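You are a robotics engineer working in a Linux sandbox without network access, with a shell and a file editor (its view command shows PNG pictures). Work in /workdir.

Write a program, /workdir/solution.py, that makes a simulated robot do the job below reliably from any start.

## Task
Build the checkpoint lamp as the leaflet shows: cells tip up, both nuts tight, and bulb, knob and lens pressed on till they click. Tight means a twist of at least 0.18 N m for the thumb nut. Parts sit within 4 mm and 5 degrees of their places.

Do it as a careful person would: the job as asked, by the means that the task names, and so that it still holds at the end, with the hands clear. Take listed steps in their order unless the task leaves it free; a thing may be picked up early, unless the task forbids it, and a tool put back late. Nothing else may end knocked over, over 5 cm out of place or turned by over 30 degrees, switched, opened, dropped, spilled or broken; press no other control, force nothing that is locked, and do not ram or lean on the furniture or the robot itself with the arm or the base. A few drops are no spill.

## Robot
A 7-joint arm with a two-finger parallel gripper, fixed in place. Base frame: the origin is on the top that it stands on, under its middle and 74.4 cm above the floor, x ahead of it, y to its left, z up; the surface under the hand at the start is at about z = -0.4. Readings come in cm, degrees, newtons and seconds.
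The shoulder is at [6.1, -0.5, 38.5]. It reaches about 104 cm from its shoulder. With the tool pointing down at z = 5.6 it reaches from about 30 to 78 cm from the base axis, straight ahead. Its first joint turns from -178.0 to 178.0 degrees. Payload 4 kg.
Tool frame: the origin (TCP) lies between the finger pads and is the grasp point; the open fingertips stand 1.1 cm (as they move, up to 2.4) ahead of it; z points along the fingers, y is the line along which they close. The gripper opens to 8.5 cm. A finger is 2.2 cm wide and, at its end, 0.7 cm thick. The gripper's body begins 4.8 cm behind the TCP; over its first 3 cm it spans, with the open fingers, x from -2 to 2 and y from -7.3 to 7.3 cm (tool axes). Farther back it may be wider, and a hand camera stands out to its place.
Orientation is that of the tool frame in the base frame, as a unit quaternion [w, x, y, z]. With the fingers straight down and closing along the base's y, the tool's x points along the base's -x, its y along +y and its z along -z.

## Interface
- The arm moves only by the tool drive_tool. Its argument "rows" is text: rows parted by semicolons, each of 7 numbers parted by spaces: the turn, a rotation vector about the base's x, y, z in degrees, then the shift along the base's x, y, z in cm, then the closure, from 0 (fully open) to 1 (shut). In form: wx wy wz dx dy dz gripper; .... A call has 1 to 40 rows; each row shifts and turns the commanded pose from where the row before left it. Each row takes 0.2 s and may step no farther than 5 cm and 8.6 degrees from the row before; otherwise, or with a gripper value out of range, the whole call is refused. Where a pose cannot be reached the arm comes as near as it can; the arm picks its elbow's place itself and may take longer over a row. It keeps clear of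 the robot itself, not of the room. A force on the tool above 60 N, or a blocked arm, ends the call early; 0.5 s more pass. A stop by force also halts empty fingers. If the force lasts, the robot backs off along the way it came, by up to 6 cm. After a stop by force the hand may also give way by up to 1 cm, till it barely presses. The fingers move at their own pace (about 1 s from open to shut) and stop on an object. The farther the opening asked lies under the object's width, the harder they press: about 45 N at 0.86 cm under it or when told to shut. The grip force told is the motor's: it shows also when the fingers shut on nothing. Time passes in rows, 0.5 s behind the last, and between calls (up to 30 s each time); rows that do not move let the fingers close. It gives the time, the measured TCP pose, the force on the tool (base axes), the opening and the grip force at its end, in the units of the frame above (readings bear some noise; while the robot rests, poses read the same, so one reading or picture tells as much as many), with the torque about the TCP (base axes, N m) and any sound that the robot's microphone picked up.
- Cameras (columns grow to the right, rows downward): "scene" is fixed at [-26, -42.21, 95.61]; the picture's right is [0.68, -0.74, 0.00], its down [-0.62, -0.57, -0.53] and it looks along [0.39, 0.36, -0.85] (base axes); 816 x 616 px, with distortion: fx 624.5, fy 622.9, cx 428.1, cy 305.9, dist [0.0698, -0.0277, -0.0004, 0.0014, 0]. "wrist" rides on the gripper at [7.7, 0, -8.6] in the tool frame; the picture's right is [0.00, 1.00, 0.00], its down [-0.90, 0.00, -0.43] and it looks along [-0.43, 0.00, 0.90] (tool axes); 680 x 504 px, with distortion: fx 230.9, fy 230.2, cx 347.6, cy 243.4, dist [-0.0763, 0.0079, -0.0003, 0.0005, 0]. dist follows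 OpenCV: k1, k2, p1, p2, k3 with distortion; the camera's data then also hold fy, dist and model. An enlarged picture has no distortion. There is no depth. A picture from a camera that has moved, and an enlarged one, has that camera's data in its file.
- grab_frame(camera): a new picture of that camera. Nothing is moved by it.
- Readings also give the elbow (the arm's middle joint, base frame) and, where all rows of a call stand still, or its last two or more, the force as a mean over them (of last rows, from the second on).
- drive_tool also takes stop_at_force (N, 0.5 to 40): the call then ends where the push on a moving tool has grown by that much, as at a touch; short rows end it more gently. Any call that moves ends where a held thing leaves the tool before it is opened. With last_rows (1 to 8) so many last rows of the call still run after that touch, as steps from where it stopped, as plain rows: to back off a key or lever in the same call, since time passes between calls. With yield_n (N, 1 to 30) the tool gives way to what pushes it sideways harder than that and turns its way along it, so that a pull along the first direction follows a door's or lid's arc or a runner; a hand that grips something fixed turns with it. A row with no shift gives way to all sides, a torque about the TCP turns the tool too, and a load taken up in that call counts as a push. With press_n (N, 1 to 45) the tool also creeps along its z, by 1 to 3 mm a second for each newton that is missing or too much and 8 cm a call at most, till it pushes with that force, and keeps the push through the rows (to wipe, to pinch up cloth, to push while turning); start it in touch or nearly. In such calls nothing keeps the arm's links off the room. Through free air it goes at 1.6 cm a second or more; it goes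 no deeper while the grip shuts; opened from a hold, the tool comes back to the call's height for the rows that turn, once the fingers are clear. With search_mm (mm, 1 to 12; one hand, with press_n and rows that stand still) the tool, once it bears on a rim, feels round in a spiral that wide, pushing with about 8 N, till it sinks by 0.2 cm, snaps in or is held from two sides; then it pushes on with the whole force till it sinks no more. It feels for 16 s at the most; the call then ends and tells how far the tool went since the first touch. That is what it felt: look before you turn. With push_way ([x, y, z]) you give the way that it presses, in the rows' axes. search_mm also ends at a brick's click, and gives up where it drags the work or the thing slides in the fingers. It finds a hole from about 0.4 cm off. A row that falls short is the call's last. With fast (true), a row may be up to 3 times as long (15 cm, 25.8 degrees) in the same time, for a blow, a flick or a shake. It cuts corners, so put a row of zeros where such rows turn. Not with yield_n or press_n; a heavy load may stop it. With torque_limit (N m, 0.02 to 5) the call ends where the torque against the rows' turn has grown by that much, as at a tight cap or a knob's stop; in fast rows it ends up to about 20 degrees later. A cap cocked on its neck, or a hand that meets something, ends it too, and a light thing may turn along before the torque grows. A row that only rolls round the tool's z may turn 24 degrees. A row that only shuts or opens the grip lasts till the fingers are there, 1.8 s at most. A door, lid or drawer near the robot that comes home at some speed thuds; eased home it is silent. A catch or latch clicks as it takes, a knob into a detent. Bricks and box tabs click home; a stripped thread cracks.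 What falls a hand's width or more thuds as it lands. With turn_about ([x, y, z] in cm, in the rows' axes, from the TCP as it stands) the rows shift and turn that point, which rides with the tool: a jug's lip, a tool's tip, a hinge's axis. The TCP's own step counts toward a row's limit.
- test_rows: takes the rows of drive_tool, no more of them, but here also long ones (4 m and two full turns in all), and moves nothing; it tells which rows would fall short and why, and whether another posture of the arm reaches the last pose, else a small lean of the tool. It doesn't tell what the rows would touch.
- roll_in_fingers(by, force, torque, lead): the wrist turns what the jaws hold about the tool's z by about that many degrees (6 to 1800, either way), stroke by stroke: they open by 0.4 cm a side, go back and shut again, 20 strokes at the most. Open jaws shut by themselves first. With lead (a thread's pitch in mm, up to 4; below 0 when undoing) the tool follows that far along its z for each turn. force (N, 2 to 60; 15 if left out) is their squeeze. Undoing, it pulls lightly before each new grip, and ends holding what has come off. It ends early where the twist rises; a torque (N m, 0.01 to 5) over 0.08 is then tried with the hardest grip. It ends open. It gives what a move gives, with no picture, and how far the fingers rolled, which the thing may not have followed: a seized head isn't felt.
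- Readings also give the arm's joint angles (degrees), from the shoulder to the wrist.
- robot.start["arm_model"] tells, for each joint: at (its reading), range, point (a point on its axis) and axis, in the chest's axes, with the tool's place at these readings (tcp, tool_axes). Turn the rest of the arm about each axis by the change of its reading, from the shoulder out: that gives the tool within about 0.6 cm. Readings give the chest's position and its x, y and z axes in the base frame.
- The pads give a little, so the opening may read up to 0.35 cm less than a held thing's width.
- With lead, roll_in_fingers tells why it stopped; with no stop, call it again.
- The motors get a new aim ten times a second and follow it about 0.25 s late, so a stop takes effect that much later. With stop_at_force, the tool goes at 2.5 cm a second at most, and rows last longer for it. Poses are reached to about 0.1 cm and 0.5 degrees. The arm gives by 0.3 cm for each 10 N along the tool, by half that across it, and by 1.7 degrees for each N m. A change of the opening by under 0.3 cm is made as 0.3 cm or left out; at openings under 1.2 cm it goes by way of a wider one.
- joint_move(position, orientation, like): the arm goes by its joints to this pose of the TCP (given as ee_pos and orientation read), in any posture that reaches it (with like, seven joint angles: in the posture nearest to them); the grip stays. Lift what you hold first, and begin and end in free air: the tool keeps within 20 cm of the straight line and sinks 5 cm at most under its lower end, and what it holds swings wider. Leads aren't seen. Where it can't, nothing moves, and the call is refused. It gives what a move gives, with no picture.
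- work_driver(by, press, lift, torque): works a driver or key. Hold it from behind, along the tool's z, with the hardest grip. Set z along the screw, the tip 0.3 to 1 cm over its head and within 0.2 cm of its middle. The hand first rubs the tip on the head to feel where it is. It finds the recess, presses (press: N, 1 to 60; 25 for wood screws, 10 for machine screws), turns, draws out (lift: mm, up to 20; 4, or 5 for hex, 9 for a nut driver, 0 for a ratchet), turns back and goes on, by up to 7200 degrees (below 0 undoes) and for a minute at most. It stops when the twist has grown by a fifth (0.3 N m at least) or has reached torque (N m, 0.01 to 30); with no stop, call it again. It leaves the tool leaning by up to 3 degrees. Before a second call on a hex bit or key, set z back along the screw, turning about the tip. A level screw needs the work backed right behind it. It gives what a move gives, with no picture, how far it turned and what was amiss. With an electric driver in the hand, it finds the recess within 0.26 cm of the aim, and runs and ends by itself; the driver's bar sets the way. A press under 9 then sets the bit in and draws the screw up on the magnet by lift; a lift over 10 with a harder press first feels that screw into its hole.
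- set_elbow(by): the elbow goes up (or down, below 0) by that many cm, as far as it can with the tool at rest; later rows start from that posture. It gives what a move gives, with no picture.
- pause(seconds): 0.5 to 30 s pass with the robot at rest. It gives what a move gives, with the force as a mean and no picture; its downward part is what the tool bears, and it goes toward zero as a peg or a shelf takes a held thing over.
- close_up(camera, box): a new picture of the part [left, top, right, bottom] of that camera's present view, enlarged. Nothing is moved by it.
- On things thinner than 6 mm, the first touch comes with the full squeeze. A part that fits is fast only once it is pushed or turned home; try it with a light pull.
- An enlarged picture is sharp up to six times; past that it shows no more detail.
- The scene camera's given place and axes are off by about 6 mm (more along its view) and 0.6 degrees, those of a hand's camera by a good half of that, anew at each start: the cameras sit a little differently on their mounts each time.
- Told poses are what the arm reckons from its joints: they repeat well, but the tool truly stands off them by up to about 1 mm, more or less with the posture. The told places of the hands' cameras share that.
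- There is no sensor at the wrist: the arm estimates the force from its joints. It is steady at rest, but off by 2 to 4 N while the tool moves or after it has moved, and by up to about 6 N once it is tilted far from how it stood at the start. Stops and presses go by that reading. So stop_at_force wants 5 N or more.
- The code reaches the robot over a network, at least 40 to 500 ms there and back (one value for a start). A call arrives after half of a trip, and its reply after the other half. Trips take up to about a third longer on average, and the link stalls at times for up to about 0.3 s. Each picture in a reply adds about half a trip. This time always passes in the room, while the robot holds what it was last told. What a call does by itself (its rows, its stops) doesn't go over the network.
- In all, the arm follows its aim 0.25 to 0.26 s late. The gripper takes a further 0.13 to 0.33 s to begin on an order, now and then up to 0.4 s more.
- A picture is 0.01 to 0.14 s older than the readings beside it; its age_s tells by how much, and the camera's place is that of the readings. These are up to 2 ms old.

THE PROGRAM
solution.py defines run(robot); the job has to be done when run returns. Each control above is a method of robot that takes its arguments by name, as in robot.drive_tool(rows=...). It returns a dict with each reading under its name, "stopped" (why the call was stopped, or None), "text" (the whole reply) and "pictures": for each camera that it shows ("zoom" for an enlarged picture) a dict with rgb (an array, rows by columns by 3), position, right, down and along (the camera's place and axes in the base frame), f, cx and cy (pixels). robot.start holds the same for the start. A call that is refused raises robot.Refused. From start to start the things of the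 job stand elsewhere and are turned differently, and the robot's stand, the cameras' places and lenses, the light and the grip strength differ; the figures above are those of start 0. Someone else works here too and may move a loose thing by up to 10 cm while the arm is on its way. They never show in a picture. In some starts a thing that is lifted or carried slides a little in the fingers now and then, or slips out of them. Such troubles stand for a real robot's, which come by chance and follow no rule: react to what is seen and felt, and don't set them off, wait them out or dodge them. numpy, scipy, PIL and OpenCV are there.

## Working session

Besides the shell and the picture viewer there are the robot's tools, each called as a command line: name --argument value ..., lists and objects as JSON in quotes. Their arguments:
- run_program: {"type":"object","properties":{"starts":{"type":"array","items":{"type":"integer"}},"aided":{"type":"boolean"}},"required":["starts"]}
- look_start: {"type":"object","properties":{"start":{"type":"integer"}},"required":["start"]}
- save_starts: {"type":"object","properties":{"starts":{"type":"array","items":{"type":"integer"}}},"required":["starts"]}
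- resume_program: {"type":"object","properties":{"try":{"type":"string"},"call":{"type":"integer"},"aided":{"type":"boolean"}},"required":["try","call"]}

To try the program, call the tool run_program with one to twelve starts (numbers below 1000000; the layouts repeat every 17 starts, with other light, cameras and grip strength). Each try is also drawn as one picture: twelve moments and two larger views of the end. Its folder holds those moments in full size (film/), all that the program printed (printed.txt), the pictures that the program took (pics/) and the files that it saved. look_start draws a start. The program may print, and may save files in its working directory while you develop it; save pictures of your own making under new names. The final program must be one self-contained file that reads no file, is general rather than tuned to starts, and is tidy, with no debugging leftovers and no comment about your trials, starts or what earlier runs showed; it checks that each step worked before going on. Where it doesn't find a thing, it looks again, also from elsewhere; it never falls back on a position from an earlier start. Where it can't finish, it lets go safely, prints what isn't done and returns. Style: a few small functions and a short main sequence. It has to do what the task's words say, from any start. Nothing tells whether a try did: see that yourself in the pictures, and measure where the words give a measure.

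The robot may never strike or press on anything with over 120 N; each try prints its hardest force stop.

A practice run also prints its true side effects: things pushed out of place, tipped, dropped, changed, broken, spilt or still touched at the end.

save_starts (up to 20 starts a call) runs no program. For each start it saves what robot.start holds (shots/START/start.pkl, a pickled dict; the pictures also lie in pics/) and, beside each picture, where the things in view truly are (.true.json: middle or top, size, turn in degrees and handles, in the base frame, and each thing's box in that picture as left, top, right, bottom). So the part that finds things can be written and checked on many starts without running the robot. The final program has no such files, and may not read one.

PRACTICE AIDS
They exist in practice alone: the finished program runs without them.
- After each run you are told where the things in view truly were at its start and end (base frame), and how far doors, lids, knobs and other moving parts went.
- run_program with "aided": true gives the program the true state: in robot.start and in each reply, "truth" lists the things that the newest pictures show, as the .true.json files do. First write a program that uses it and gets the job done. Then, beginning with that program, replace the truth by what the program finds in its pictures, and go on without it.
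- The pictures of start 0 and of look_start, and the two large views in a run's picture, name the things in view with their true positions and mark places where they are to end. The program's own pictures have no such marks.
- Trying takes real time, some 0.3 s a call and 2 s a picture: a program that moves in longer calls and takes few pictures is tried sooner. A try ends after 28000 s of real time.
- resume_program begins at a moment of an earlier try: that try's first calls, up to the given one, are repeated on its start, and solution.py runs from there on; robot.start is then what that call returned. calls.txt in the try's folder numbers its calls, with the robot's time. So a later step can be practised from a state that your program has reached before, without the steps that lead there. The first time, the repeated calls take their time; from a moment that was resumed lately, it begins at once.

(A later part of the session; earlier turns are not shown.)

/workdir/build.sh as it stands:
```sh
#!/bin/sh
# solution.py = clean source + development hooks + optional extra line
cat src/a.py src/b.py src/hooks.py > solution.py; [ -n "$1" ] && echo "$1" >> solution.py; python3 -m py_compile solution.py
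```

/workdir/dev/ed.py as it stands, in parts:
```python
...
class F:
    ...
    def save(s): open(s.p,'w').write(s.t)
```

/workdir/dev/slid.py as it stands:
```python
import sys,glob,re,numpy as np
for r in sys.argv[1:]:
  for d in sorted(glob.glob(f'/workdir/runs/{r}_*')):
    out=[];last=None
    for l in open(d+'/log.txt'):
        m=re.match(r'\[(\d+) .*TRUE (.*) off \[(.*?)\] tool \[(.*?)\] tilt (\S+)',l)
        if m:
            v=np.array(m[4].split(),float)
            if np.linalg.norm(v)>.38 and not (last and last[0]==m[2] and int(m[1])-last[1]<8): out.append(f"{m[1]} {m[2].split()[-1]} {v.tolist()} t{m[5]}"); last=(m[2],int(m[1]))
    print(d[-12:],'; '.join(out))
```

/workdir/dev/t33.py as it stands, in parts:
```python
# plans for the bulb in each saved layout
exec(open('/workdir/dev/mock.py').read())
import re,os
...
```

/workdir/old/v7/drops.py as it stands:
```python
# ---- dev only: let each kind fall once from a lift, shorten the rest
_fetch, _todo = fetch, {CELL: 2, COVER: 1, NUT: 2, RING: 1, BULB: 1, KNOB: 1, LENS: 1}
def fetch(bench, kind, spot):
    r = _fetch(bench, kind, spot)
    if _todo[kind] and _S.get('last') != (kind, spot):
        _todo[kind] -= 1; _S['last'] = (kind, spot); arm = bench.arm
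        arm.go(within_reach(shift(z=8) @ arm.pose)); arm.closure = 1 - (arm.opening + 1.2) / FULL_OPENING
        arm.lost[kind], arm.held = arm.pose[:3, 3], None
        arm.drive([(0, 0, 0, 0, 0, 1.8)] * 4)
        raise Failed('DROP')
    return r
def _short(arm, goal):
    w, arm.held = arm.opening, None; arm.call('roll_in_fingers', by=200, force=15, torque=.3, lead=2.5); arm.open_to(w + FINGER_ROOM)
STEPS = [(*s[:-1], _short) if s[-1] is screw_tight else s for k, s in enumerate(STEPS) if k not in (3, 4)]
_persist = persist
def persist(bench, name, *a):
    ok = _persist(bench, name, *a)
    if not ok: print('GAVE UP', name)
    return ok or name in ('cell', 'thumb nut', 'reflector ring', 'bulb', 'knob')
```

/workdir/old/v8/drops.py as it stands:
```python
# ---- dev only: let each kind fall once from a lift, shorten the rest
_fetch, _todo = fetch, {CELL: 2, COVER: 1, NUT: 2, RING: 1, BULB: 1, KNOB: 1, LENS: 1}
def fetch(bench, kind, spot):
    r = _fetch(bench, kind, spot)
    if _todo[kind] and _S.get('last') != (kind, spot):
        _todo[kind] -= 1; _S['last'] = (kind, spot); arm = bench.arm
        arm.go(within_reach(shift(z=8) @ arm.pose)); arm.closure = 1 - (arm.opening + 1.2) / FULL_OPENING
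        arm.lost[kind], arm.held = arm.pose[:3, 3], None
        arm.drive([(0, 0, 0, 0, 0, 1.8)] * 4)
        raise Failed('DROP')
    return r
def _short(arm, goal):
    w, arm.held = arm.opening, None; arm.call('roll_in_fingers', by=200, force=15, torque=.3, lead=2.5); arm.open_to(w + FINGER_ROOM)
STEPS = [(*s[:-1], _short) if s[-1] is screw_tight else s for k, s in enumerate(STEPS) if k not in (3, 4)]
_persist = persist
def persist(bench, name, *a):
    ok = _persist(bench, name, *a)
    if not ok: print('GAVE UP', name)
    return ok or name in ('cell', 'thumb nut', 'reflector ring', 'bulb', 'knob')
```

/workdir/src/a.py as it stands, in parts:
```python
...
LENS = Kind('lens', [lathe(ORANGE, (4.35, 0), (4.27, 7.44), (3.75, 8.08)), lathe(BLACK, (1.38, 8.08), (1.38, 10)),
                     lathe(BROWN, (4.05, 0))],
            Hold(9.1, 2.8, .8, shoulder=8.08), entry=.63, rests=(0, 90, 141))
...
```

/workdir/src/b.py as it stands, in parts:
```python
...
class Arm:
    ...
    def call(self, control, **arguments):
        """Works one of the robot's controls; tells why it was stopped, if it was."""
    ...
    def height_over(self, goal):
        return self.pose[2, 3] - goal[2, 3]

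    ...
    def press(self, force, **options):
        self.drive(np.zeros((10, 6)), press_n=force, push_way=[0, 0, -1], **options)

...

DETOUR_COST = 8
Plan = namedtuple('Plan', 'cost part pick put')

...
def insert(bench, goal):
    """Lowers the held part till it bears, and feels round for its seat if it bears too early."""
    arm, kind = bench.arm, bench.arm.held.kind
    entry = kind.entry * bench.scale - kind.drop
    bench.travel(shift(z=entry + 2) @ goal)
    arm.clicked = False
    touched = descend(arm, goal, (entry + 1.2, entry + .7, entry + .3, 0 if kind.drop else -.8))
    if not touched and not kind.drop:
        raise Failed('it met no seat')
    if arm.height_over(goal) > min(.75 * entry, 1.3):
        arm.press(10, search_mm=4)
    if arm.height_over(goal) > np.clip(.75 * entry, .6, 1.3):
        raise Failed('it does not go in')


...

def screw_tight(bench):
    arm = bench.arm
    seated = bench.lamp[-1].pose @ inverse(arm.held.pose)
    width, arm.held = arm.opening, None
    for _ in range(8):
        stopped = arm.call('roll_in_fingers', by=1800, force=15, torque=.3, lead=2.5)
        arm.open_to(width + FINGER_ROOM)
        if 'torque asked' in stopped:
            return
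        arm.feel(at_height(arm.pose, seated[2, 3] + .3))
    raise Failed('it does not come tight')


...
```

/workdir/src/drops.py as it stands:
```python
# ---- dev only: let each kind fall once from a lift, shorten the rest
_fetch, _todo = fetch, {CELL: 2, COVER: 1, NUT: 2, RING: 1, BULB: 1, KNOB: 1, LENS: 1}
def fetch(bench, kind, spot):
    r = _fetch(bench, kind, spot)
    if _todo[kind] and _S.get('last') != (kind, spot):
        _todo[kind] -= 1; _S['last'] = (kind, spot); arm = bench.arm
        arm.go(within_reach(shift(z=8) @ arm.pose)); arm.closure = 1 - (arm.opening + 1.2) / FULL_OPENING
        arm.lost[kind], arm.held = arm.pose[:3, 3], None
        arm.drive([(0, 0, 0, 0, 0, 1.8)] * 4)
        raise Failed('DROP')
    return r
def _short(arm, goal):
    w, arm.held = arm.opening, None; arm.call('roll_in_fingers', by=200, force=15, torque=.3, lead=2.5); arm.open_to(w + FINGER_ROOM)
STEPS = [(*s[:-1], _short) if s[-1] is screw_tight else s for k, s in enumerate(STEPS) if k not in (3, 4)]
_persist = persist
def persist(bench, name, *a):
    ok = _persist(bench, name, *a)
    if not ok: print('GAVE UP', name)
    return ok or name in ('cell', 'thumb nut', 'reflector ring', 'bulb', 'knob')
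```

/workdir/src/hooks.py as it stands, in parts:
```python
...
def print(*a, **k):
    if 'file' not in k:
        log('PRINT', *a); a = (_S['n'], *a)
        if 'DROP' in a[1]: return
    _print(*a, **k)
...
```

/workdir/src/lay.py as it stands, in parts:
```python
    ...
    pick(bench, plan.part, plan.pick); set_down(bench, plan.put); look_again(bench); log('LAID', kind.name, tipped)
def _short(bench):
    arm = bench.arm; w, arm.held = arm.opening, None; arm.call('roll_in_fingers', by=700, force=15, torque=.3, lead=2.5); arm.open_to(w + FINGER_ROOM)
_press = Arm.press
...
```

View /workdir/m.png

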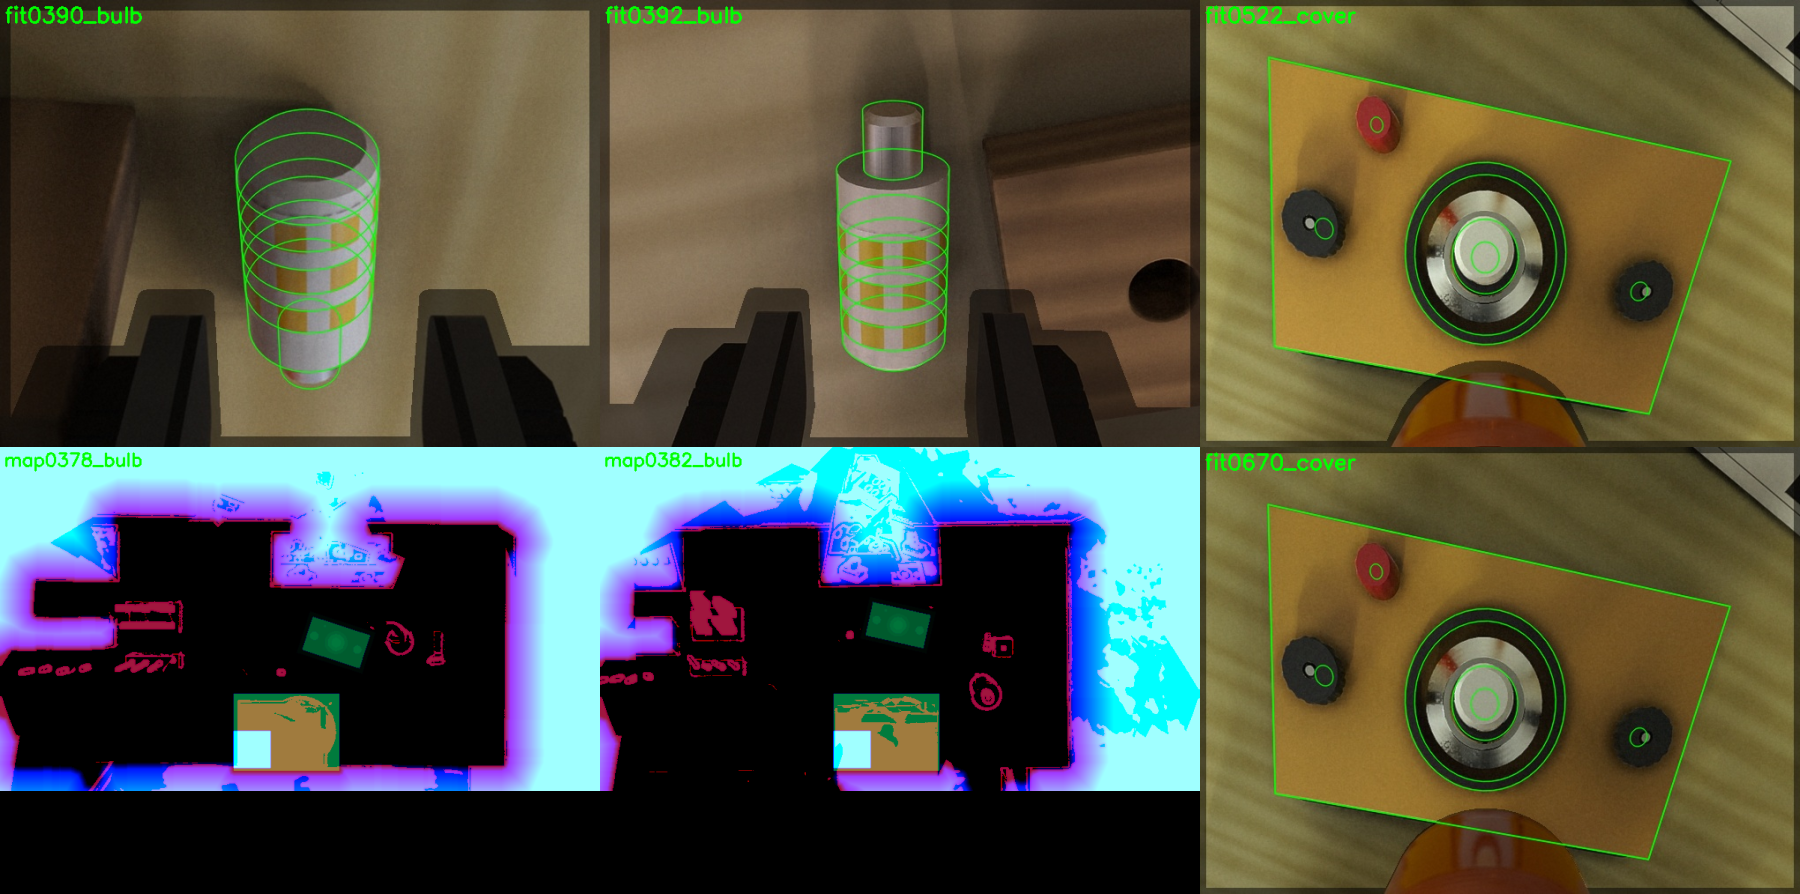

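```bash
cd /workdir && grep -h "roll_" runs/024_start24[129]/log.txt | sed -E 's/ +/ /g' | cut -c1-330; grep -n roll_in runs/024_start249/calls.txt
```

```text
[273 561s] . roll_ by=1800 torque=0.3 [36.2, 27.29, 10.92] F [-2.3, 0.4, 1.3] Tz -0.25 w 3.84 q [74, 50, 48, 116, -57, 42, -167] fingers rolled: 940.0 / strokes: 6
[276 623s] . roll_ by=1800 torque=0.3 [36.2, 27.29, 10.42] F [-0.2, 0.6, 1.3] Tz -0.17 w 3.84 q [73, 50, 46, 116, -58, 41, -166] fingers rolled: 720.0 / strokes: 5
[279 694s] . roll_ by=1800 torque=0.3 [36.16, 27.31, 10.52] F [-1.1, 0.5, 1.3] Tz -0.07 w 3.79 q [57, 42, 23, 116, -34, 28, -85] fingers rolled: 656.0 / strokes: 6 / stopped: the twist at the wrist rose to the torque asked for
[315 815s] . roll_ by=1800 torque=0.3 [35.15, 42.69, 10.83] F [-0.3, -0.2, 0.9] Tz -0.18 w 3.79 q [80, 55, 41, 94, -45, 49, -166] fingers rolled: 920.0 / strokes: 6
[318 877s] . roll_ by=1800 torque=0.3 [35.15, 42.8, 10.35] F [-0.9, -0.4, 0.4] Tz -0.1 w 3.79 q [80, 56, 42, 93, -46, 49, -167] fingers rolled: 720.0 / strokes: 5
[321 947s] . roll_ by=1800 torque=0.3 [35.1, 42.67, 10.54] F [-0.8, 1.8, -1.0] Tz -0.33 w 3.79 q [68, 50, 20, 92, -22, 42, -94] fingers rolled: 681.0 / strokes: 6 / stopped: the twist at the wrist rose to the torque asked for
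[267 534s] . roll_ by=1800 torque=0.3 [30.32, -8.77, 10.61] F [-1.2, 1.0, 1.0] Tz -0.08 w 3.87 q [8, 40, 40, 143, -82, 25, -150] fingers rolled: 950.0 / strokes: 6
[270 597s] . roll_ by=1800 torque=0.3 [30.3, -8.69, 10.37] F [1.0, -0.8, 2.2] Tz -0.07 w 3.87 q [6, 39, 35, 143, -82, 22, -161] fingers rolled: 730.0 / strokes: 5
[273 626s] . roll_ by=1800 torque=0.3 [30.36, -8.75, 10.52] F [-0.4, 0.7, 1.8] Tz -0.06 w 3.87 q [-4, 36, 21, 142, -75, 13, -65] fingers rolled: 113.0 / strokes: 3 / stopped: the twist at the wrist rose to the torque asked for
[310 748s] . roll_ by=1800 torque=0.3 [26.46, -24.2, 10.63] F [1.1, 0.9, 1.2] Tz -0.08 w 4.03 q [-13, 48, 54, 133, -73, 39, -161] fingers rolled: 950.0 / strokes: 6
[313 810s] . roll_ by=1800 torque=0.3 [26.48, -24.21, 10.5] F [0.6, 1.4, 1.0] Tz -0.15 w 4.0 q [-11, 49, 55, 133, -73, 40, -162] fingers rolled: 720.0 / strokes: 5
[316 840s] . roll_ by=1800 torque=0.3 [26.5, -24.16, 10.58] F [-0.3, 0.9, 1.3] Tz -0.16 w 4.0 q [-19, 43, 43, 133, -68, 30, -92] fingers rolled: 150.0 / strokes: 3 / stopped: the twist at the wrist rose to the torque asked for
[247 542s] . roll_ by=1800 torque=0.3 [33.11, 2.42, 11.03] F [-1.4, -0.9, -0.2] Tz 0.11 w 3.84 q [37, 41, 44, 140, -74, 28, -156] fingers rolled: 950.0 / strokes: 6
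[250 607s] . roll_ by=1800 torque=0.3 [33.02, 2.5, 10.62] F [0.7, -1.1, 1.0] Tz 0.12 w 3.8 q [35, 41, 42, 140, -76, 28, -155] fingers rolled: 720.0 / strokes: 5
[253 680s] . roll_ by=1800 torque=0.3 [33.15, 2.51, 10.67] F [0.1, 0.9, 1.4] Tz 0.11 w 3.84 q [12, 35, 10, 140, -48, 8, -44] fingers rolled: 630.0 / strokes: 6 / stopped: the twist at the wrist rose to the torque asked for
[290 812s] . roll_ by=1800 torque=0.3 [35.48, 17.85, 11.11] F [0.3, -0.5, 0.0] Tz 0.06 w 3.8 q [65, 46, 49, 128, -64, 37, -167] fingers rolled: 970.0 / strokes: 6
[293 876s] . roll_ by=1800 torque=0.3 [35.42, 17.86, 10.8] F [0.2, -0.3, 1.0] Tz 0.18 w 3.8 q [65, 47, 49, 127, -64, 38, -167] fingers rolled: 720.0 / strokes: 5
[296 948s] . roll_ by=1800 torque=0.3 [35.46, 17.82, 10.7] F [0.2, -0.1, -0.6] Tz 0.09 w 3.8 q [40, 38, 13, 126, -28, 18, -53] fingers rolled: 601.0 / strokes: 6 / stopped: the twist at the wrist rose to the torque asked for
247:247 542.3 s roll_in_fingers
250:250 607.1 s roll_in_fingers
253:253 680.1 s roll_in_fingers
290:290 811.7 s roll_in_fingers
293:293 876.0 s roll_in_fingers
296:296 948.4 s roll_in_fingers
```

```bash
cd /workdir && cat > solution.py <<'E'
import numpy as np
def run(robot):
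    def roll(by, tq):
        r = robot.roll_in_fingers(by=by, force=15, torque=tq, lead=2.5 if by > 0 else -2.5)
        t = robot.grab_frame(camera='wrist')['truth']
        n = min((x for x in t if x['name'] == 'thumb nut'), key=lambda x: np.linalg.norm(np.subtract(x['centre'], r['ee_pos'])))
        b = [x['yaw'] for x in t if x['name'] == 'lamp cover']
        s = [l for l in r['text'].split('\n') if l.startswith(('fingers', 'heard'))]
        print(by, tq, 'yaw', n['yaw'], n['centre'][2], b, *[x[-12:] for x in s], (r['stopped'] or '')[-42:])
        return r['stopped'] or ''
    for tq in (.1, .18, .3): roll(1800, tq)
    for tq in (.1, .14, .18, .22, .26, .3, .36):
        if not roll(-30, tq): break
    for tq in (.3, .4, .5, .65, .8, 1.0):
        if 'torque asked' not in roll(200, tq): break
E
grep -n roll_in runs/024_start242/calls.txt
```

```text
267:267 533.6 s roll_in_fingers
270:270 597.0 s roll_in_fingers
273:273 625.6 s roll_in_fingers
310:310 747.7 s roll_in_fingers
313:313 810.3 s roll_in_fingers
316:316 839.5 s roll_in_fingers
```

resume_program --try "024_start249" --call 252 --aided true

```text
start 249: the program ran to its end; ended at 858 s after 28 calls; force stops 0; side effects: none; picture: runs/025_start249/film.png
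truly, at the start (base frame, cm): lamp base middle [34.3, 10.2, 4.7], turned 82.0 degrees; lamp cell middle [52.3, -29.8, 2.7], turned -61.0 degrees; lamp cell middle [27.4, -20.3, 2.7], turned -114.0 degrees; lamp cell middle [11.5, -17.8, 2.7], turned 15.0 degrees; lamp cover middle [29.6, 49.0, 2.6], turned 93.0 degrees; reflector ring middle [4.0, 47.0, 0.7], turned 155.0 degrees; thumb nut middle [24.9, 29.9, 0.6], turned -119.0 degrees; thumb nut middle [38.5, 28.8, 0.6], turned -177.0 degrees; plug-in bulb middle [26.9, -13.1, 0.9], turned 132.0 degrees; amber lens middle [40.4, -9.0, 4.7], turned 95.0 degrees; switch knob middle [16.3, 31.6, 0.6], turned 173.0 degrees; battery pack middle [25.5, 65.6, 4.2], turned -76.0 degrees; battery pack middle [20.2, 64.3, 4.2], turned -76.0 degrees; stub aerial middle [9.5, 58.8, 4.3], turned -76.0 degrees; stub aerial middle [8.3, 63.1, 4.3], turned -76.0 degrees; battery block middle [21.8, 68.9, 0.7], turned -76.0 degrees
truly, at the end (base frame, cm): lamp base middle [34.1, 10.1, 4.7], turned 81.0 degrees; lamp cover middle [34.1, 10.1, 7.5], turned 81.0 degrees; reflector ring middle [4.0, 47.0, 0.7], turned 155.0 degrees; thumb nut middle [24.9, 29.9, 0.6], turned -119.0 degrees; thumb nut middle [32.9, 2.5, 8.7], turned -66.0 degrees; plug-in bulb middle [26.9, -13.1, 0.9], turned 132.0 degrees; amber lens middle [40.4, -9.0, 4.7], turned 95.0 degrees; switch knob middle [16.3, 31.6, 0.6], turned 173.0 degrees; leaflet middle [56.7, 17.5, 13.7], turned -76.0 degrees; bulb block middle [37.7, -24.6, 0.9], turned -76.0 degrees
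1800 0.1 yaw -8.0 8.7 [82.0] olled: 605.0  at the wrist rose to the torque asked for
1800 0.18 yaw -24.0 8.7 [82.0] rolled: 10.0  at the wrist rose to the torque asked for
1800 0.3 yaw -28.0 8.7 [82.0]  rolled: 0.0  at the wrist rose to the torque asked for
-30 0.1 yaw -27.0 8.7 [82.0]  rolled: 0.0  at the wrist rose to the torque asked for
-30 0.14 yaw -25.0 8.7 [82.0]  rolled: 0.0  at the wrist rose to the torque asked for
-30 0.18 yaw -23.0 8.7 [82.0]  rolled: 0.0  at the wrist rose to the torque asked for
-30 0.22 yaw -20.0 8.7 [82.0] rolled: -1.0  at the wrist rose to the torque asked for
-30 0.26 yaw 11.0 8.7 [82.0] olled: -30.0 
200 0.3 yaw -27.0 8.7 [82.0] rolled: 28.0  at the wrist rose to the torque asked for
200 0.4 yaw -33.0 8.7 [81.0]  rolled: 1.0  at the wrist rose to the torque asked for
200 0.5 yaw -39.0 8.7 [81.0]  rolled: 1.0  at the wrist rose to the torque asked for
200 0.65 yaw -48.0 8.7 [81.0]  rolled: 1.0  at the wrist rose to the torque asked for
200 0.8 yaw -56.0 8.7 [81.0]  rolled: 0.0  at the wrist rose to the torque asked for
200 1.0 yaw -66.0 8.7 [81.0]  rolled: 1.0  at the wrist rose to the torque asked for
```

resume_program --try "024_start242" --call 272 --aided true

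```text
start 242: the program ran to its end; ended at 777 s after 22 calls; force stops 0; side effects: none; picture: runs/026_start242/film.png
truly, at the start (base frame, cm): lamp base middle [28.4, -16.5, 4.3], turned -104.0 degrees; lamp cell middle [0.5, -35.8, 2.3], turned 174.0 degrees; lamp cell middle [29.8, -34.1, 2.3], turned 46.0 degrees; lamp cell middle [13.0, -47.4, 2.3], turned 160.0 degrees; lamp cell middle [21.4, -38.3, 2.3], turned -130.0 degrees; lamp cover middle [41.9, 6.1, 2.2], turned -105.0 degrees; reflector ring middle [39.1, 24.0, 0.2], turned -110.0 degrees; thumb nut middle [28.4, 21.8, 0.1], turned 87.0 degrees; thumb nut middle [25.7, 12.0, 0.1], turned -83.0 degrees; plug-in bulb middle [13.7, -40.5, 0.4], turned -16.0 degrees; amber lens middle [32.0, -59.3, 4.3], turned 93.0 degrees; switch knob middle [51.2, 7.9, 0.1], turned 127.0 degrees; leaflet middle [52.6, -23.8, 13.3], turned -105.0 degrees
truly, at the end (base frame, cm): lamp base middle [28.4, -16.4, 4.3], turned -104.0 degrees; lamp cover middle [28.5, -16.4, 7.1], turned -104.0 degrees; reflector ring middle [39.1, 24.0, 0.2], turned -110.0 degrees; thumb nut middle [30.4, -8.7, 8.4], turned -11.0 degrees; thumb nut middle [36.1, 11.0, 0.1], turned -98.0 degrees; plug-in bulb middle [13.7, -40.5, 0.4], turned -16.0 degrees; amber lens middle [32.0, -59.3, 4.3], turned 93.0 degrees; switch knob middle [51.2, 7.9, 0.1], turned 127.0 degrees; leaflet middle [52.6, -23.8, 13.3], turned -105.0 degrees; stub aerial middle [34.1, 33.7, 3.8], turned -105.0 degrees
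1800 0.1 yaw 24.0 8.4 [-104.0] olled: 113.0  at the wrist rose to the torque asked for
1800 0.18 yaw 16.0 8.4 [-104.0]  rolled: 2.0  at the wrist rose to the torque asked for
1800 0.3 yaw 7.0 8.4 [-104.0]  rolled: 1.0  at the wrist rose to the torque asked for
-30 0.1 yaw 9.0 8.4 [-104.0]  rolled: 0.0  at the wrist rose to the torque asked for
-30 0.14 yaw 11.0 8.4 [-104.0] rolled: -1.0  at the wrist rose to the torque asked for
-30 0.18 yaw 15.0 8.4 [-104.0]  rolled: 0.0  at the wrist rose to the torque asked for
-30 0.22 yaw 44.0 8.4 [-104.0] olled: -30.0 
200 0.3 yaw 9.0 8.4 [-104.0] rolled: 22.0  at the wrist rose to the torque asked for
200 0.4 yaw -5.0 8.4 [-104.0]  rolled: 1.0  at the wrist rose to the torque asked for
200 0.5 yaw -7.0 8.4 [-104.0]  rolled: 1.0  at the wrist rose to the torque asked for
200 0.65 yaw -11.0 8.4 [-104.0] olled: 200.0
```

```bash
cd /workdir
cat > /tmp/e.py <<'E'
import sys; sys.path.insert(0,'/workdir/dev'); from ed import *
b=F('b')
b.sub('''    for _ in range(8):
        stopped = arm.call('roll_in_fingers', by=1800, force=15, torque=.3, lead=2.5)''','''    for torque in 4 * [.35] + 4 * [.25]:
        stopped = arm.call('roll_in_fingers', by=1800, force=15, torque=torque, lead=2.5)''')
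b.sub('''def screw_tight(bench):
''','''def screw_tight(bench):
    """Rolls the nut down to well over the twist that is needed; asks for less if the pads keep slipping."""
''')
b.sub('''    if arm.height_over(goal) > min(.75 * entry, 1.3):
        arm.press(10, search_mm=4)
    if arm.height_over(goal) > np.clip(.75 * entry, .6, 1.3):
''','''    entered = min(.75 * entry, MOST_SLIDE)
    if arm.height_over(goal) > entered:
        arm.press(10, search_mm=4)
    if arm.height_over(goal) > (MOST_SLIDE if kind is LENS else entered):
''')
b.sub("DETOUR_COST = 8\n","DETOUR_COST, MOST_SLIDE = 8, 1.3\n")
b.save()
d=F('drops'); d.sub('''def _short(arm, goal):
    w,''','''def _short(bench):
    arm = bench.arm; w,'''); d.sub('by=200','by=700'); d.save()
E
python3 /tmp/e.py; ./build.sh "$(cat src/drops.py)"
```

```text
(no output)
```

run_program --starts '[256,257,258,260,261,262,263,265,267,268,269,271]' --aided true

```text
start 256: the program ran to its end; ended at 2847 s after 982 calls; force stops 0; side effects: none; picture: runs/027_start256/film.png
truly, at the start (base frame, cm): lamp base middle [35.7, 0.7, 4.3], turned 76.0 degrees; lamp cell middle [43.6, -16.9, 2.5], turned -148.0 degrees; lamp cell middle [27.2, -20.4, 2.5], turned -128.0 degrees; lamp cell middle [37.9, -16.0, 2.5], turned -156.0 degrees; lamp cell middle [48.1, -26.7, 2.5], turned 176.0 degrees; lamp cover middle [39.4, 37.3, 2.4], turned 164.0 degrees; reflector ring middle [12.2, 44.4, 0.5], turned 137.0 degrees; thumb nut middle [14.4, 12.7, 0.4], turned 160.0 degrees; thumb nut middle [20.6, 14.3, 0.4], turned -8.0 degrees; plug-in bulb middle [29.9, -29.0, 0.7], turned -10.0 degrees; amber lens middle [14.8, -27.6, 4.3], turned 7.0 degrees; switch knob middle [32.2, 16.9,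 0.5], turned 16.0 degrees; leaflet middle [57.9, 6.7, 12.5], turned -89.0 degrees
truly, at the end (base frame, cm): lamp base middle [35.7, 0.7, 4.3], turned 77.0 degrees; lamp cell middle [23.0, -20.3, 1.2], turned -91.0 degrees; lamp cell middle [52.1, -28.7, 1.2], turned -117.0 degrees; lamp cover middle [35.6, 0.8, 7.0], turned 76.0 degrees; thumb nut middle [37.5, 7.9, 8.5], turned -165.0 degrees; thumb nut middle [34.0, -6.6, 8.5], turned -40.0 degrees; amber lens middle [35.6, 0.8, 12.2], turned -2.0 degrees; switch knob middle [13.8, 25.7, 0.5], turned -42.0 degrees; leaflet middle [57.9, 6.7, 12.5], turned -89.0 degrees
419 reflector ring: it is no longer where it was seen
511 bulb: the hand met something beside it
670 knob: it is nowhere to be seen
710 knob: it is nowhere to be seen
740 knob: it is nowhere to be seen
772 knob: it is nowhere to be seen
812 knob: it is nowhere to be seen
842 knob: it is nowhere to be seen
877 knob: it is nowhere to be seen
877 GAVE UP knob
980 The lamp is built.

start 257: the program ran to its end; ended at 3713 s after 1294 calls; force stops 0; side effects: none; picture: runs/027_start257/film.png
truly, at the start (base frame, cm): lamp base middle [39.2, 0.2, 4.0], turned -32.0 degrees; lamp cell middle [56.2, 3.4, 2.1], turned 15.0 degrees; lamp cell middle [62.1, -17.7, 2.1], turned -68.0 degrees; lamp cell middle [51.3, 8.8, 2.1], turned -135.0 degrees; lamp cell middle [60.9, -1.1, 2.1], turned 14.0 degrees; lamp cover middle [25.0, 34.1, 2.0], turned -21.0 degrees; reflector ring middle [7.6, 28.7, 0.2], turned -136.0 degrees; thumb nut middle [42.1, 17.6, 0.1], turned -166.0 degrees; plug-in bulb middle [54.0, -17.5, 0.4], turned -94.0 degrees; amber lens middle [53.1, -40.4, 4.0], turned -45.0 degrees; switch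 knob middle [37.2, 23.5, 0.1], turned 77.0 degrees; leaflet middle [64.9, 18.0, 12.1], turned -44.0 degrees; bulb block middle [66.4, -24.1, 0.4], turned -43.0 degrees
truly, at the end (base frame, cm): lamp base middle [39.2, 0.2, 4.0], turned -32.0 degrees; lamp cell middle [60.2, 4.7, 0.9], turned 119.0 degrees; lamp cell middle [63.8, 2.2, 0.9], turned -39.0 degrees; lamp cover middle [39.3, 0.1, 6.7], turned -32.0 degrees; reflector ring middle [-0.3, 23.2, 0.2], turned 175.0 degrees; thumb nut middle [45.5, -3.8, 8.2], turned -87.0 degrees; thumb nut middle [32.9, 4.1, 8.2], turned 104.0 degrees; amber lens middle [39.3, 0.1, 11.8], turned -24.0 degrees; switch knob middle [41.6, -6.0, 8.0], turned 11.0 degrees
55 cell: it is no longer where it was seen
513 reflector ring: it is nowhere to be seen
561 reflector ring: it is nowhere to be seen
604 reflector ring: it is nowhere to be seen
651 reflector ring: it is nowhere to be seen
691 reflector ring: it is nowhere to be seen
752 reflector ring: it is nowhere to be seen
804 reflector ring: it is nowhere to be seen
804 GAVE UP reflector ring
1113 lens: the hand met something beside it
1150 lens: the hand met something beside it
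1186 lens: the hand met something beside it
1293 The lamp is built.

start 258: the program ran to its end; ended at 2865 s after 1168 calls; force stops 0; side effects: none; picture: runs/027_start258/film.png
truly, at the start (base frame, cm): lamp base middle [35.7, 35.0, 4.4], turned 94.0 degrees; lamp cell middle [21.6, 0.3, 2.5], turned -160.0 degrees; lamp cell middle [22.6, 9.0, 2.5], turned -100.0 degrees; lamp cell middle [39.3, 11.8, 2.5], turned 90.0 degrees; lamp cell middle [21.4, 17.1, 2.5], turned -147.0 degrees; lamp cover middle [41.7, 72.5, 2.4], turned 114.0 degrees; reflector ring middle [16.6, 65.0, 0.5], turned 166.0 degrees; thumb nut middle [14.4, 42.8, 0.4], turned -53.0 degrees; thumb nut middle [36.5, 51.4, 0.4], turned 12.0 degrees; plug-in bulb middle [28.3, 18.1, 0.7], turned 20.0 degrees; amber lens middle [49.7, 0.8, 4.4], turned 75.0 degrees; switch knob middle [19.5, 40.4, 0.4], turned -49.0 degrees; leaflet middle [57.1, 34.1, 13.5], turned -88.0 degrees
truly, at the end (base frame, cm): lamp base middle [35.7, 35.0, 4.4], turned 94.0 degrees; lamp cell middle [20.2, 5.6, 1.2], turned -164.0 degrees; lamp cell middle [22.6, 9.0, 2.5], turned -100.0 degrees; lamp cover middle [35.7, 35.1, 7.2], turned 95.0 degrees; reflector ring middle [35.7, 35.1, 8.6], turned 128.0 degrees; thumb nut middle [36.2, 27.3, 8.9], turned -129.0 degrees; thumb nut middle [35.2, 42.7, 8.9], turned -100.0 degrees; plug-in bulb middle [35.7, 35.1, 11.5], turned -130.0 degrees; amber lens middle [42.9, -2.3, 3.7], turned 15.0 degrees; switch knob middle [39.3, 40.7, 8.5], turned -115.0 degrees; bulb block middle [30.1, 0.5, 2.5], turned -87.0 degrees
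855 lens: the arm did not get there
903 lens: the arm did not get there
951 lens: the arm did not get there
999 lens: the arm did not get there
1046 lens: the arm did not get there
1093 lens: the arm did not get there
1140 lens: the arm did not get there
1140 GAVE UP lens
1157 Not done: lens

start 260: the program ran to its end; ended at 4017 s after 1120 calls; force stops 0; side effects: none; picture: runs/027_start260/film.png
truly, at the start (base frame, cm): lamp base middle [35.2, 4.3, 4.1], turned -87.0 degrees; lamp cell middle [30.0, -14.8, 2.1], turned 12.0 degrees; lamp cell middle [34.9, -26.8, 2.1], turned -178.0 degrees; lamp cell middle [28.2, -45.9, 2.1], turned -71.0 degrees; lamp cell middle [23.0, -28.7, 2.1], turned -167.0 degrees; lamp cover middle [37.2, 34.2, 2.0], turned 8.0 degrees; reflector ring middle [11.3, 37.8, 0.0], turned -124.0 degrees; thumb nut middle [16.4, 4.2, -0.1], turned -8.0 degrees; thumb nut middle [35.8, 21.7, -0.1], turned 78.0 degrees; plug-in bulb middle [35.5, -15.5, 0.2], turned 76.0 degrees; amber lens middle [44.2, -27.6, 4.1], turned -13.0 degrees; switch knob middle [22.5, 1.1, 0.0], turned 75.0 degrees; leaflet middle [57.5, 4.3, 13.5], turned -82.0 degrees
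truly, at the end (base frame, cm): lamp base middle [35.2, 4.3, 4.1], turned -87.0 degrees; lamp cell middle [26.5, -19.8, 0.8], turned -33.0 degrees; lamp cell middle [27.5, -52.7, 0.8], turned -6.0 degrees; lamp cover middle [35.1, 4.3, 6.9], turned 93.0 degrees; thumb nut middle [35.6, -3.5, 8.5], turned 69.0 degrees; thumb nut middle [39.3, 18.2, -0.1], turned 17.0 degrees; amber lens middle [35.1, 4.3, 12.3], turned 32.0 degrees; switch knob middle [11.5, -2.0, 0.0], turned 72.0 degrees; leaflet middle [57.5, 4.3, 13.5], turned -82.0 degrees
369 thumb nut: it is nowhere to be seen
425 thumb nut: it is nowhere to be seen
464 thumb nut: it is nowhere to be seen
525 thumb nut: it is nowhere to be seen
561 thumb nut: it is nowhere to be seen
611 thumb nut: it is nowhere to be seen
650 thumb nut: it is nowhere to be seen
693 thumb nut: it is nowhere to be seen
693 GAVE UP thumb nut
892 knob: the arm did not get there
917 knob: the arm did not get there
942 knob: the arm did not get there
966 knob: the arm did not get there
991 knob: the arm did not get there
1016 knob: the arm did not get there
1044 knob: the arm did not get there
1044 GAVE UP knob
1102 The lamp is built.

start 261: the program ran to its end; ended at 1965 s after 825 calls; force stops 0; side effects: none; picture: runs/027_start261/film.png
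truly, at the start (base frame, cm): lamp base middle [35.2, 31.2, 3.9], turned 107.0 degrees; lamp cell middle [52.3, 7.4, 2.0], turned 112.0 degrees; lamp cell middle [15.7, 20.4, 2.0], turned 84.0 degrees; lamp cell middle [13.5, 27.1, 2.0], turned 14.0 degrees; lamp cell middle [21.0, 7.4, 2.0], turned 84.0 degrees; lamp cover middle [43.7, 71.0, 1.9], turned 138.0 degrees; reflector ring middle [14.1, 70.1, 0.0], turned -51.0 degrees; thumb nut middle [17.4, 44.2, -0.1], turned -69.0 degrees; thumb nut middle [21.9, 57.5, -0.1], turned -130.0 degrees; plug-in bulb middle [45.3, -12.2, 0.2], turned 80.0 degrees; amber lens middle [42.1, 4.6, 3.9], turned 163.0 degrees; switch knob middle [24.5, 51.0, 0.0], turned 31.0 degrees
truly, at the end (base frame, cm): lamp base middle [35.2, 31.2, 3.9], turned 107.0 degrees; lamp cell middle [4.3, 41.7, 0.7], turned 45.0 degrees; lamp cell middle [18.9, 12.6, 0.7], turned 24.0 degrees; lamp cover middle [35.0, 31.2, 6.6], turned 107.0 degrees; thumb nut middle [33.0, 38.4, 8.2], turned -128.0 degrees; thumb nut middle [37.4, 24.0, 8.2], turned -164.0 degrees; amber lens middle [35.0, 31.2, 11.8], turned -145.0 degrees; switch knob middle [37.4, 37.4, 7.9], turned -108.0 degrees; bulb block middle [31.0, -2.0, 0.2], turned -87.0 degrees
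662 knob: the hand met something beside it
818 The lamp is built.

start 262: the program ran to its end; ended at 1679 s after 724 calls; force stops 0; side effects: none; picture: runs/027_start262/film.png
truly, at the start (base frame, cm): lamp base middle [31.7, -3.6, 4.1], turned 93.0 degrees; lamp cell middle [38.3, -40.8, 2.2], turned -31.0 degrees; lamp cell middle [24.1, -47.7, 2.2], turned 130.0 degrees; lamp cell middle [8.1, -26.6, 2.2], turned 15.0 degrees; lamp cell middle [18.0, -18.6, 2.2], turned 67.0 degrees; lamp cover middle [39.2, 31.5, 2.1], turned 76.0 degrees; reflector ring middle [21.9, 26.8, 0.1], turned -119.0 degrees; thumb nut middle [14.9, 7.1, 0.0], turned -38.0 degrees; thumb nut middle [25.3, 41.2, 0.0], turned 173.0 degrees; plug-in bulb middle [13.1, -34.8, 0.3], turned -88.0 degrees; amber lens middle [30.7, -25.4, 4.1], turned -42.0 degrees; switch knob middle [21.4, 16.8, 0.1], turned 32.0 degrees; leaflet middle [54.1, -5.4, 13.4], turned -94.0 degrees
truly, at the end (base frame, cm): lamp base middle [31.7, -3.6, 4.1], turned 93.0 degrees; lamp cell middle [36.0, -46.4, 0.8], turned -23.0 degrees; lamp cell middle [17.5, -24.0, 0.8], turned -9.0 degrees; lamp cover middle [31.7, -3.7, 7.0], turned 93.0 degrees; thumb nut middle [32.1, -11.5, 8.7], turned -37.0 degrees; thumb nut middle [31.3, 4.3, 8.7], turned -104.0 degrees; amber lens middle [31.7, -3.7, 12.4], turned -3.0 degrees; switch knob middle [35.7, 2.0, 8.4], turned 63.0 degrees; leaflet middle [54.1, -5.4, 13.4], turned -94.0 degrees
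724 The lamp is built.

start 263: the program ran to its end; ended at 3503 s after 1225 calls; force stops 0; side effects: cl lens on the floor; picture: runs/027_start263/film.png
truly, at the start (base frame, cm): lamp base middle [28.6, -10.1, 4.5], turned -89.0 degrees; lamp cell middle [16.1, -17.4, 2.6], turned 0.0 degrees; lamp cell middle [44.0, -14.3, 2.6], turned 14.0 degrees; lamp cell middle [19.0, -33.6, 2.6], turned 177.0 degrees; lamp cell middle [17.8, -41.6, 2.6], turned 66.0 degrees; lamp cover middle [39.3, 18.5, 2.5], turned -93.0 degrees; reflector ring middle [18.0, 21.2, 0.6], turned -58.0 degrees; thumb nut middle [40.4, -1.8, 0.5], turned 94.0 degrees; thumb nut middle [20.0, 29.1, 0.5], turned -35.0 degrees; plug-in bulb middle [23.5, -50.6, 0.8], turned 96.0 degrees; amber lens middle [30.2, -33.5, 4.5], turned 20.0 degrees; switch knob middle [19.8, 6.6, 0.6], turned 22.0 degrees; bulb block middle [29.2, -46.6, 2.6], turned -91.0 degrees
truly, at the end (base frame, cm): lamp base middle [30.1, -12.5, 4.5], turned -103.0 degrees; lamp cell middle [44.0, -14.3, 2.6], turned 14.0 degrees; lamp cell middle [4.9, -37.1, 1.4], turned -45.0 degrees; lamp cover middle [30.1, -12.4, 7.3], turned 77.0 degrees; reflector ring middle [30.1, -12.4, 8.6], turned -83.0 degrees; thumb nut middle [28.3, -19.8, 8.9], turned 51.0 degrees; thumb nut middle [31.8, -5.1, 8.9], turned -105.0 degrees; plug-in bulb middle [30.1, -12.4, 11.4], turned 129.0 degrees; switch knob middle [22.9, -3.6, 0.6], turned 18.0 degrees; leaflet middle [57.3, -10.5, 12.5], turned -91.0 degrees
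136 cell: the arm did not get there
341 thumb nut: it is no longer where it was seen
758 knob: it is nowhere to be seen
803 knob: the hand met something beside it
835 knob: the arm did not get there
864 knob: it is no longer where it was seen
893 knob: the arm did not get there
939 knob: the hand met something beside it
971 knob: the arm did not get there
971 GAVE UP knob
1019 lens: it is nowhere to be seen
1052 lens: it is nowhere to be seen
1087 lens: it is nowhere to be seen
1117 lens: it is nowhere to be seen
1152 lens: it is nowhere to be seen
1185 lens: it is nowhere to be seen
1223 lens: it is nowhere to be seen
1223 GAVE UP lens
1225 Not done: lens

start 265: the program ran to its end; ended at 2118 s after 891 calls; force stops 0; side effects: none; picture: runs/027_start265/film.png
truly, at the start (base frame, cm): lamp base middle [29.7, 27.3, 4.8], turned -28.0 degrees; lamp cell middle [26.4, 11.2, 2.8], turned -127.0 degrees; lamp cell middle [22.9, 3.3, 2.8], turned 107.0 degrees; lamp cell middle [31.1, 0.8, 2.8], turned -58.0 degrees; lamp cell middle [47.5, -11.8, 2.8], turned -81.0 degrees; lamp cover middle [37.1, 53.8, 2.7], turned -89.0 degrees; reflector ring middle [16.6, 52.3, 0.8], turned 30.0 degrees; thumb nut middle [48.6, 59.3, 0.7], turned 76.0 degrees; thumb nut middle [26.9, 44.9, 0.7], turned -78.0 degrees; plug-in bulb middle [42.9, -2.1, 1.0], turned 64.0 degrees; amber lens middle [39.4, 7.9, 4.8], turned -176.0 degrees; switch knob middle [24.9, 53.9, 0.7], turned -151.0 degrees; leaflet middle [58.4, 28.7, 12.9], turned -88.0 degrees; bulb block middle [30.7, -9.4, 1.0], turned -89.0 degrees
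truly, at the end (base frame, cm): lamp base middle [29.7, 27.3, 4.8], turned -28.0 degrees; lamp cell middle [30.1, -4.0, 1.5], turned 3.0 degrees; lamp cell middle [47.8, -12.1, 2.8], turned -79.0 degrees; lamp cover middle [29.7, 27.2, 7.6], turned -28.0 degrees; thumb nut middle [22.9, 31.0, 9.3], turned 96.0 degrees; thumb nut middle [36.6, 23.6, 9.3], turned 17.0 degrees; amber lens middle [29.7, 27.2, 12.9], turned 175.0 degrees; switch knob middle [32.5, 21.0, 8.9], turned -142.0 degrees; bulb block middle [30.7, -9.9, 1.0], turned -91.0 degrees
60 cell: it slipped out of the fingers
118 cell: it slipped out of the fingers
770 lens: the hand met something beside it
879 The lamp is built.

start 267: the program ran to its end; ended at 2094 s after 808 calls; force stops 0; side effects: none; picture: runs/027_start267/film.png
truly, at the start (base frame, cm): lamp base middle [32.4, -14.7, 4.7], turned -96.0 degrees; lamp cell middle [18.9, -37.2, 2.8], turned -162.0 degrees; lamp cell middle [36.6, -48.5, 2.8], turned -148.0 degrees; lamp cell middle [15.1, -26.6, 2.8], turned 157.0 degrees; lamp cell middle [17.5, -20.6, 2.8], turned -11.0 degrees; lamp cover middle [43.0, 20.1, 2.7], turned -22.0 degrees; reflector ring middle [15.9, 25.5, 0.7], turned -36.0 degrees; thumb nut middle [17.3, -13.9, 0.6], turned 91.0 degrees; thumb nut middle [35.1, 6.5, 0.6], turned 164.0 degrees; amber lens middle [27.9, -40.7, 4.7], turned -13.0 degrees; switch knob middle [24.7, 21.0, 0.7], turned 0.0 degrees; leaflet middle [53.1, -19.8, 14.2], turned -103.0 degrees
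truly, at the end (base frame, cm): lamp base middle [32.3, -14.7, 4.7], turned -97.0 degrees; lamp cell middle [16.3, -32.2, 1.5], turned -171.0 degrees; lamp cell middle [20.5, -23.5, 1.5], turned -168.0 degrees; lamp cover middle [32.4, -14.6, 7.5], turned -97.0 degrees; thumb nut middle [33.2, -7.0, 9.3], turned 172.0 degrees; thumb nut middle [31.5, -22.4, 9.3], turned -79.0 degrees; amber lens middle [32.4, -14.6, 12.9], turned 10.0 degrees; switch knob middle [27.6, -19.3, 8.8], turned -37.0 degrees; leaflet middle [53.1, -19.8, 14.2], turned -103.0 degrees
116 cell: it is no longer where it was seen
808 The lamp is built.

start 268: the program ran to its end; ended at 2039 s after 861 calls; force stops 0; side effects: none; picture: runs/027_start268/film.png
truly, at the start (base frame, cm): lamp base middle [25.5, 12.6, 4.8], turned -95.0 degrees; lamp cell middle [28.8, -10.5, 2.9], turned 164.0 degrees; lamp cell middle [10.4, -25.4, 2.9], turned 81.0 degrees; lamp cell middle [16.7, -31.0, 2.9], turned -29.0 degrees; lamp cell middle [23.8, -4.9, 2.9], turned 18.0 degrees; lamp cover middle [33.8, 37.2, 2.8], turned -89.0 degrees; reflector ring middle [16.0, 42.3, 0.8], turned -14.0 degrees; thumb nut middle [22.1, 31.0, 0.7], turned -119.0 degrees; thumb nut middle [6.8, 32.4, 0.7], turned -60.0 degrees; plug-in bulb middle [38.6, -27.3, 1.0], turned 110.0 degrees; amber lens middle [37.8, -10.1, 4.8], turned 164.0 degrees; switch knob middle [49.6, 33.3, 0.7], turned 117.0 degrees; leaflet middle [54.8, 6.8, 12.3], turned -90.0 degrees; battery pack middle [30.5, 64.6, 4.3], turned -89.0 degrees; battery pack middle [36.0, 64.7, 4.3], turned -89.0 degrees; stub aerial middle [18.8, 61.7, 4.4], turned -89.0 degrees
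truly, at the end (base frame, cm): lamp base middle [29.0, 12.2, 4.8], turned -74.0 degrees; lamp cell middle [29.2, -10.9, 2.9], turned 164.0 degrees; lamp cell middle [29.4, -6.2, 1.5], turned -69.0 degrees; lamp cover middle [28.9, 12.2, 7.7], turned 105.0 degrees; thumb nut middle [31.1, 4.6, 9.5], turned -81.0 degrees; thumb nut middle [26.8, 19.8, 9.5], turned -117.0 degrees; amber lens middle [28.9, 12.2, 13.1], turned -145.0 degrees; switch knob middle [31.6, 18.5, 9.0], turned -142.0 degrees; leaflet middle [54.8, 6.8, 12.3], turned -90.0 degrees
163 cell: it is no longer where it was seen
185 cell: it is no longer where it was seen
854 The lamp is built.

start 269: the program ran to its end; ended at 2696 s after 992 calls; force stops 0; side effects: none; picture: runs/027_start269/film.png
truly, at the start (base frame, cm): lamp base middle [16.7, -23.1, 4.3], turned 52.0 degrees; lamp cell middle [-7.2, -44.9, 2.4], turned 160.0 degrees; lamp cell middle [-4.9, -24.9, 2.4], turned -68.0 degrees; lamp cell middle [8.7, -60.9, 2.4], turned -104.0 degrees; lamp cell middle [-12.0, -41.9, 2.4], turned 114.0 degrees; lamp cover middle [39.9, -12.3, 2.3], turned -38.0 degrees; reflector ring middle [33.3, 12.9, 0.4], turned -114.0 degrees; thumb nut middle [26.0, -31.1, 0.3], turned -5.0 degrees; thumb nut middle [45.2, 1.3, 0.3], turned 91.0 degrees; plug-in bulb middle [9.3, -69.6, 0.6], turned -73.0 degrees; amber lens middle [3.7, -39.0, 4.3], turned -34.0 degrees; switch knob middle [5.3, -18.2, 0.3], turned -4.0 degrees; leaflet middle [35.2, -45.9, 12.9], turned -130.0 degrees; bulb block middle [-9.6, -53.2, 0.6], turned -130.0 degrees
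truly, at the end (base frame, cm): lamp base middle [17.7, -24.4, 4.3], turned 42.0 degrees; lamp cell middle [-11.5, -46.8, 1.1], turned 111.0 degrees; lamp cell middle [-12.0, -41.9, 2.4], turned 114.0 degrees; lamp cover middle [17.7, -24.3, 7.1], turned 42.0 degrees; reflector ring middle [42.5, 15.5, 1.6], turned 43.0 degrees; thumb nut middle [23.4, -19.2, 8.8], turned 169.0 degrees; thumb nut middle [12.0, -29.5, 8.7], turned 75.0 degrees; amber lens middle [17.7, -24.3, 12.4], turned 127.0 degrees; switch knob middle [24.4, -23.8, 8.4], turned 27.0 degrees; stub aerial middle [41.8, 18.5, 3.8], turned -130.0 degrees; battery pack middle [52.6, 12.8, 3.7], turned -130.0 degrees; battery pack middle [56.6, 9.5, 3.7], turned -130.0 degrees; stub aerial middle [44.6, 21.8, 3.8], turned -130.0 degrees
463 reflector ring: it slipped out of the fingers
487 reflector ring: it is nowhere to be seen
517 reflector ring: it is nowhere to be seen
548 reflector ring: it is nowhere to be seen
579 reflector ring: it is nowhere to be seen
608 reflector ring: it is nowhere to be seen
642 reflector ring: it is nowhere to be seen
642 GAVE UP reflector ring
992 The lamp is built.

start 271: the program ran to its end; ended at 2352 s after 921 calls; force stops 0; side effects: none; picture: runs/027_start271/film.png
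truly, at the start (base frame, cm): lamp base middle [31.2, -0.9, 3.8], turned -81.0 degrees; lamp cell middle [14.9, -32.9, 1.9], turned 162.0 degrees; lamp cell middle [25.3, -28.3, 1.9], turned 8.0 degrees; lamp cell middle [49.6, -30.6, 1.9], turned 171.0 degrees; lamp cell middle [31.4, -46.7, 1.9], turned 2.0 degrees; lamp cover middle [39.5, 25.6, 1.8], turned -93.0 degrees; reflector ring middle [16.9, 29.3, -0.1], turned -68.0 degrees; thumb nut middle [28.8, 18.9, -0.2], turned -17.0 degrees; thumb nut middle [28.2, 26.7, -0.2], turned -12.0 degrees; plug-in bulb middle [18.3, -22.4, 0.1], turned -39.0 degrees; amber lens middle [36.6, -25.3, 3.8], turned 77.0 degrees; switch knob middle [44.6, -7.1, -0.1], turned 144.0 degrees; bulb block middle [28.1, -38.9, 0.1], turned -93.0 degrees
truly, at the end (base frame, cm): lamp base middle [31.7, -0.4, 3.8], turned -82.0 degrees; lamp cell middle [23.4, -22.3, 0.6], turned 16.0 degrees; lamp cell middle [55.7, -31.3, 0.6], turned 84.0 degrees; lamp cover middle [31.6, -0.5, 6.6], turned 98.0 degrees; reflector ring middle [31.6, -0.6, 7.9], turned -123.0 degrees; thumb nut middle [32.7, -7.9, 8.3], turned -98.0 degrees; thumb nut middle [30.6, 7.2, 8.3], turned -8.0 degrees; plug-in bulb middle [31.6, -0.5, 10.8], turned 65.0 degrees; amber lens middle [34.8, -17.9, 3.1], turned 16.0 degrees; switch knob middle [35.0, 5.2, 7.9], turned 116.0 degrees; leaflet middle [58.7, -4.4, 11.8], turned -93.0 degrees
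288 thumb nut: it is no longer where it was seen
329 thumb nut: it does not go in
739 lens: the fingers did not close on it
775 lens: it is nowhere to be seen
799 lens: the fingers did not close on it
825 lens: the fingers did not close on it
869 lens: it is nowhere to be seen
892 lens: the fingers did not close on it
915 lens: the fingers did not close on it
915 GAVE UP lens
920 Not done: lens
```

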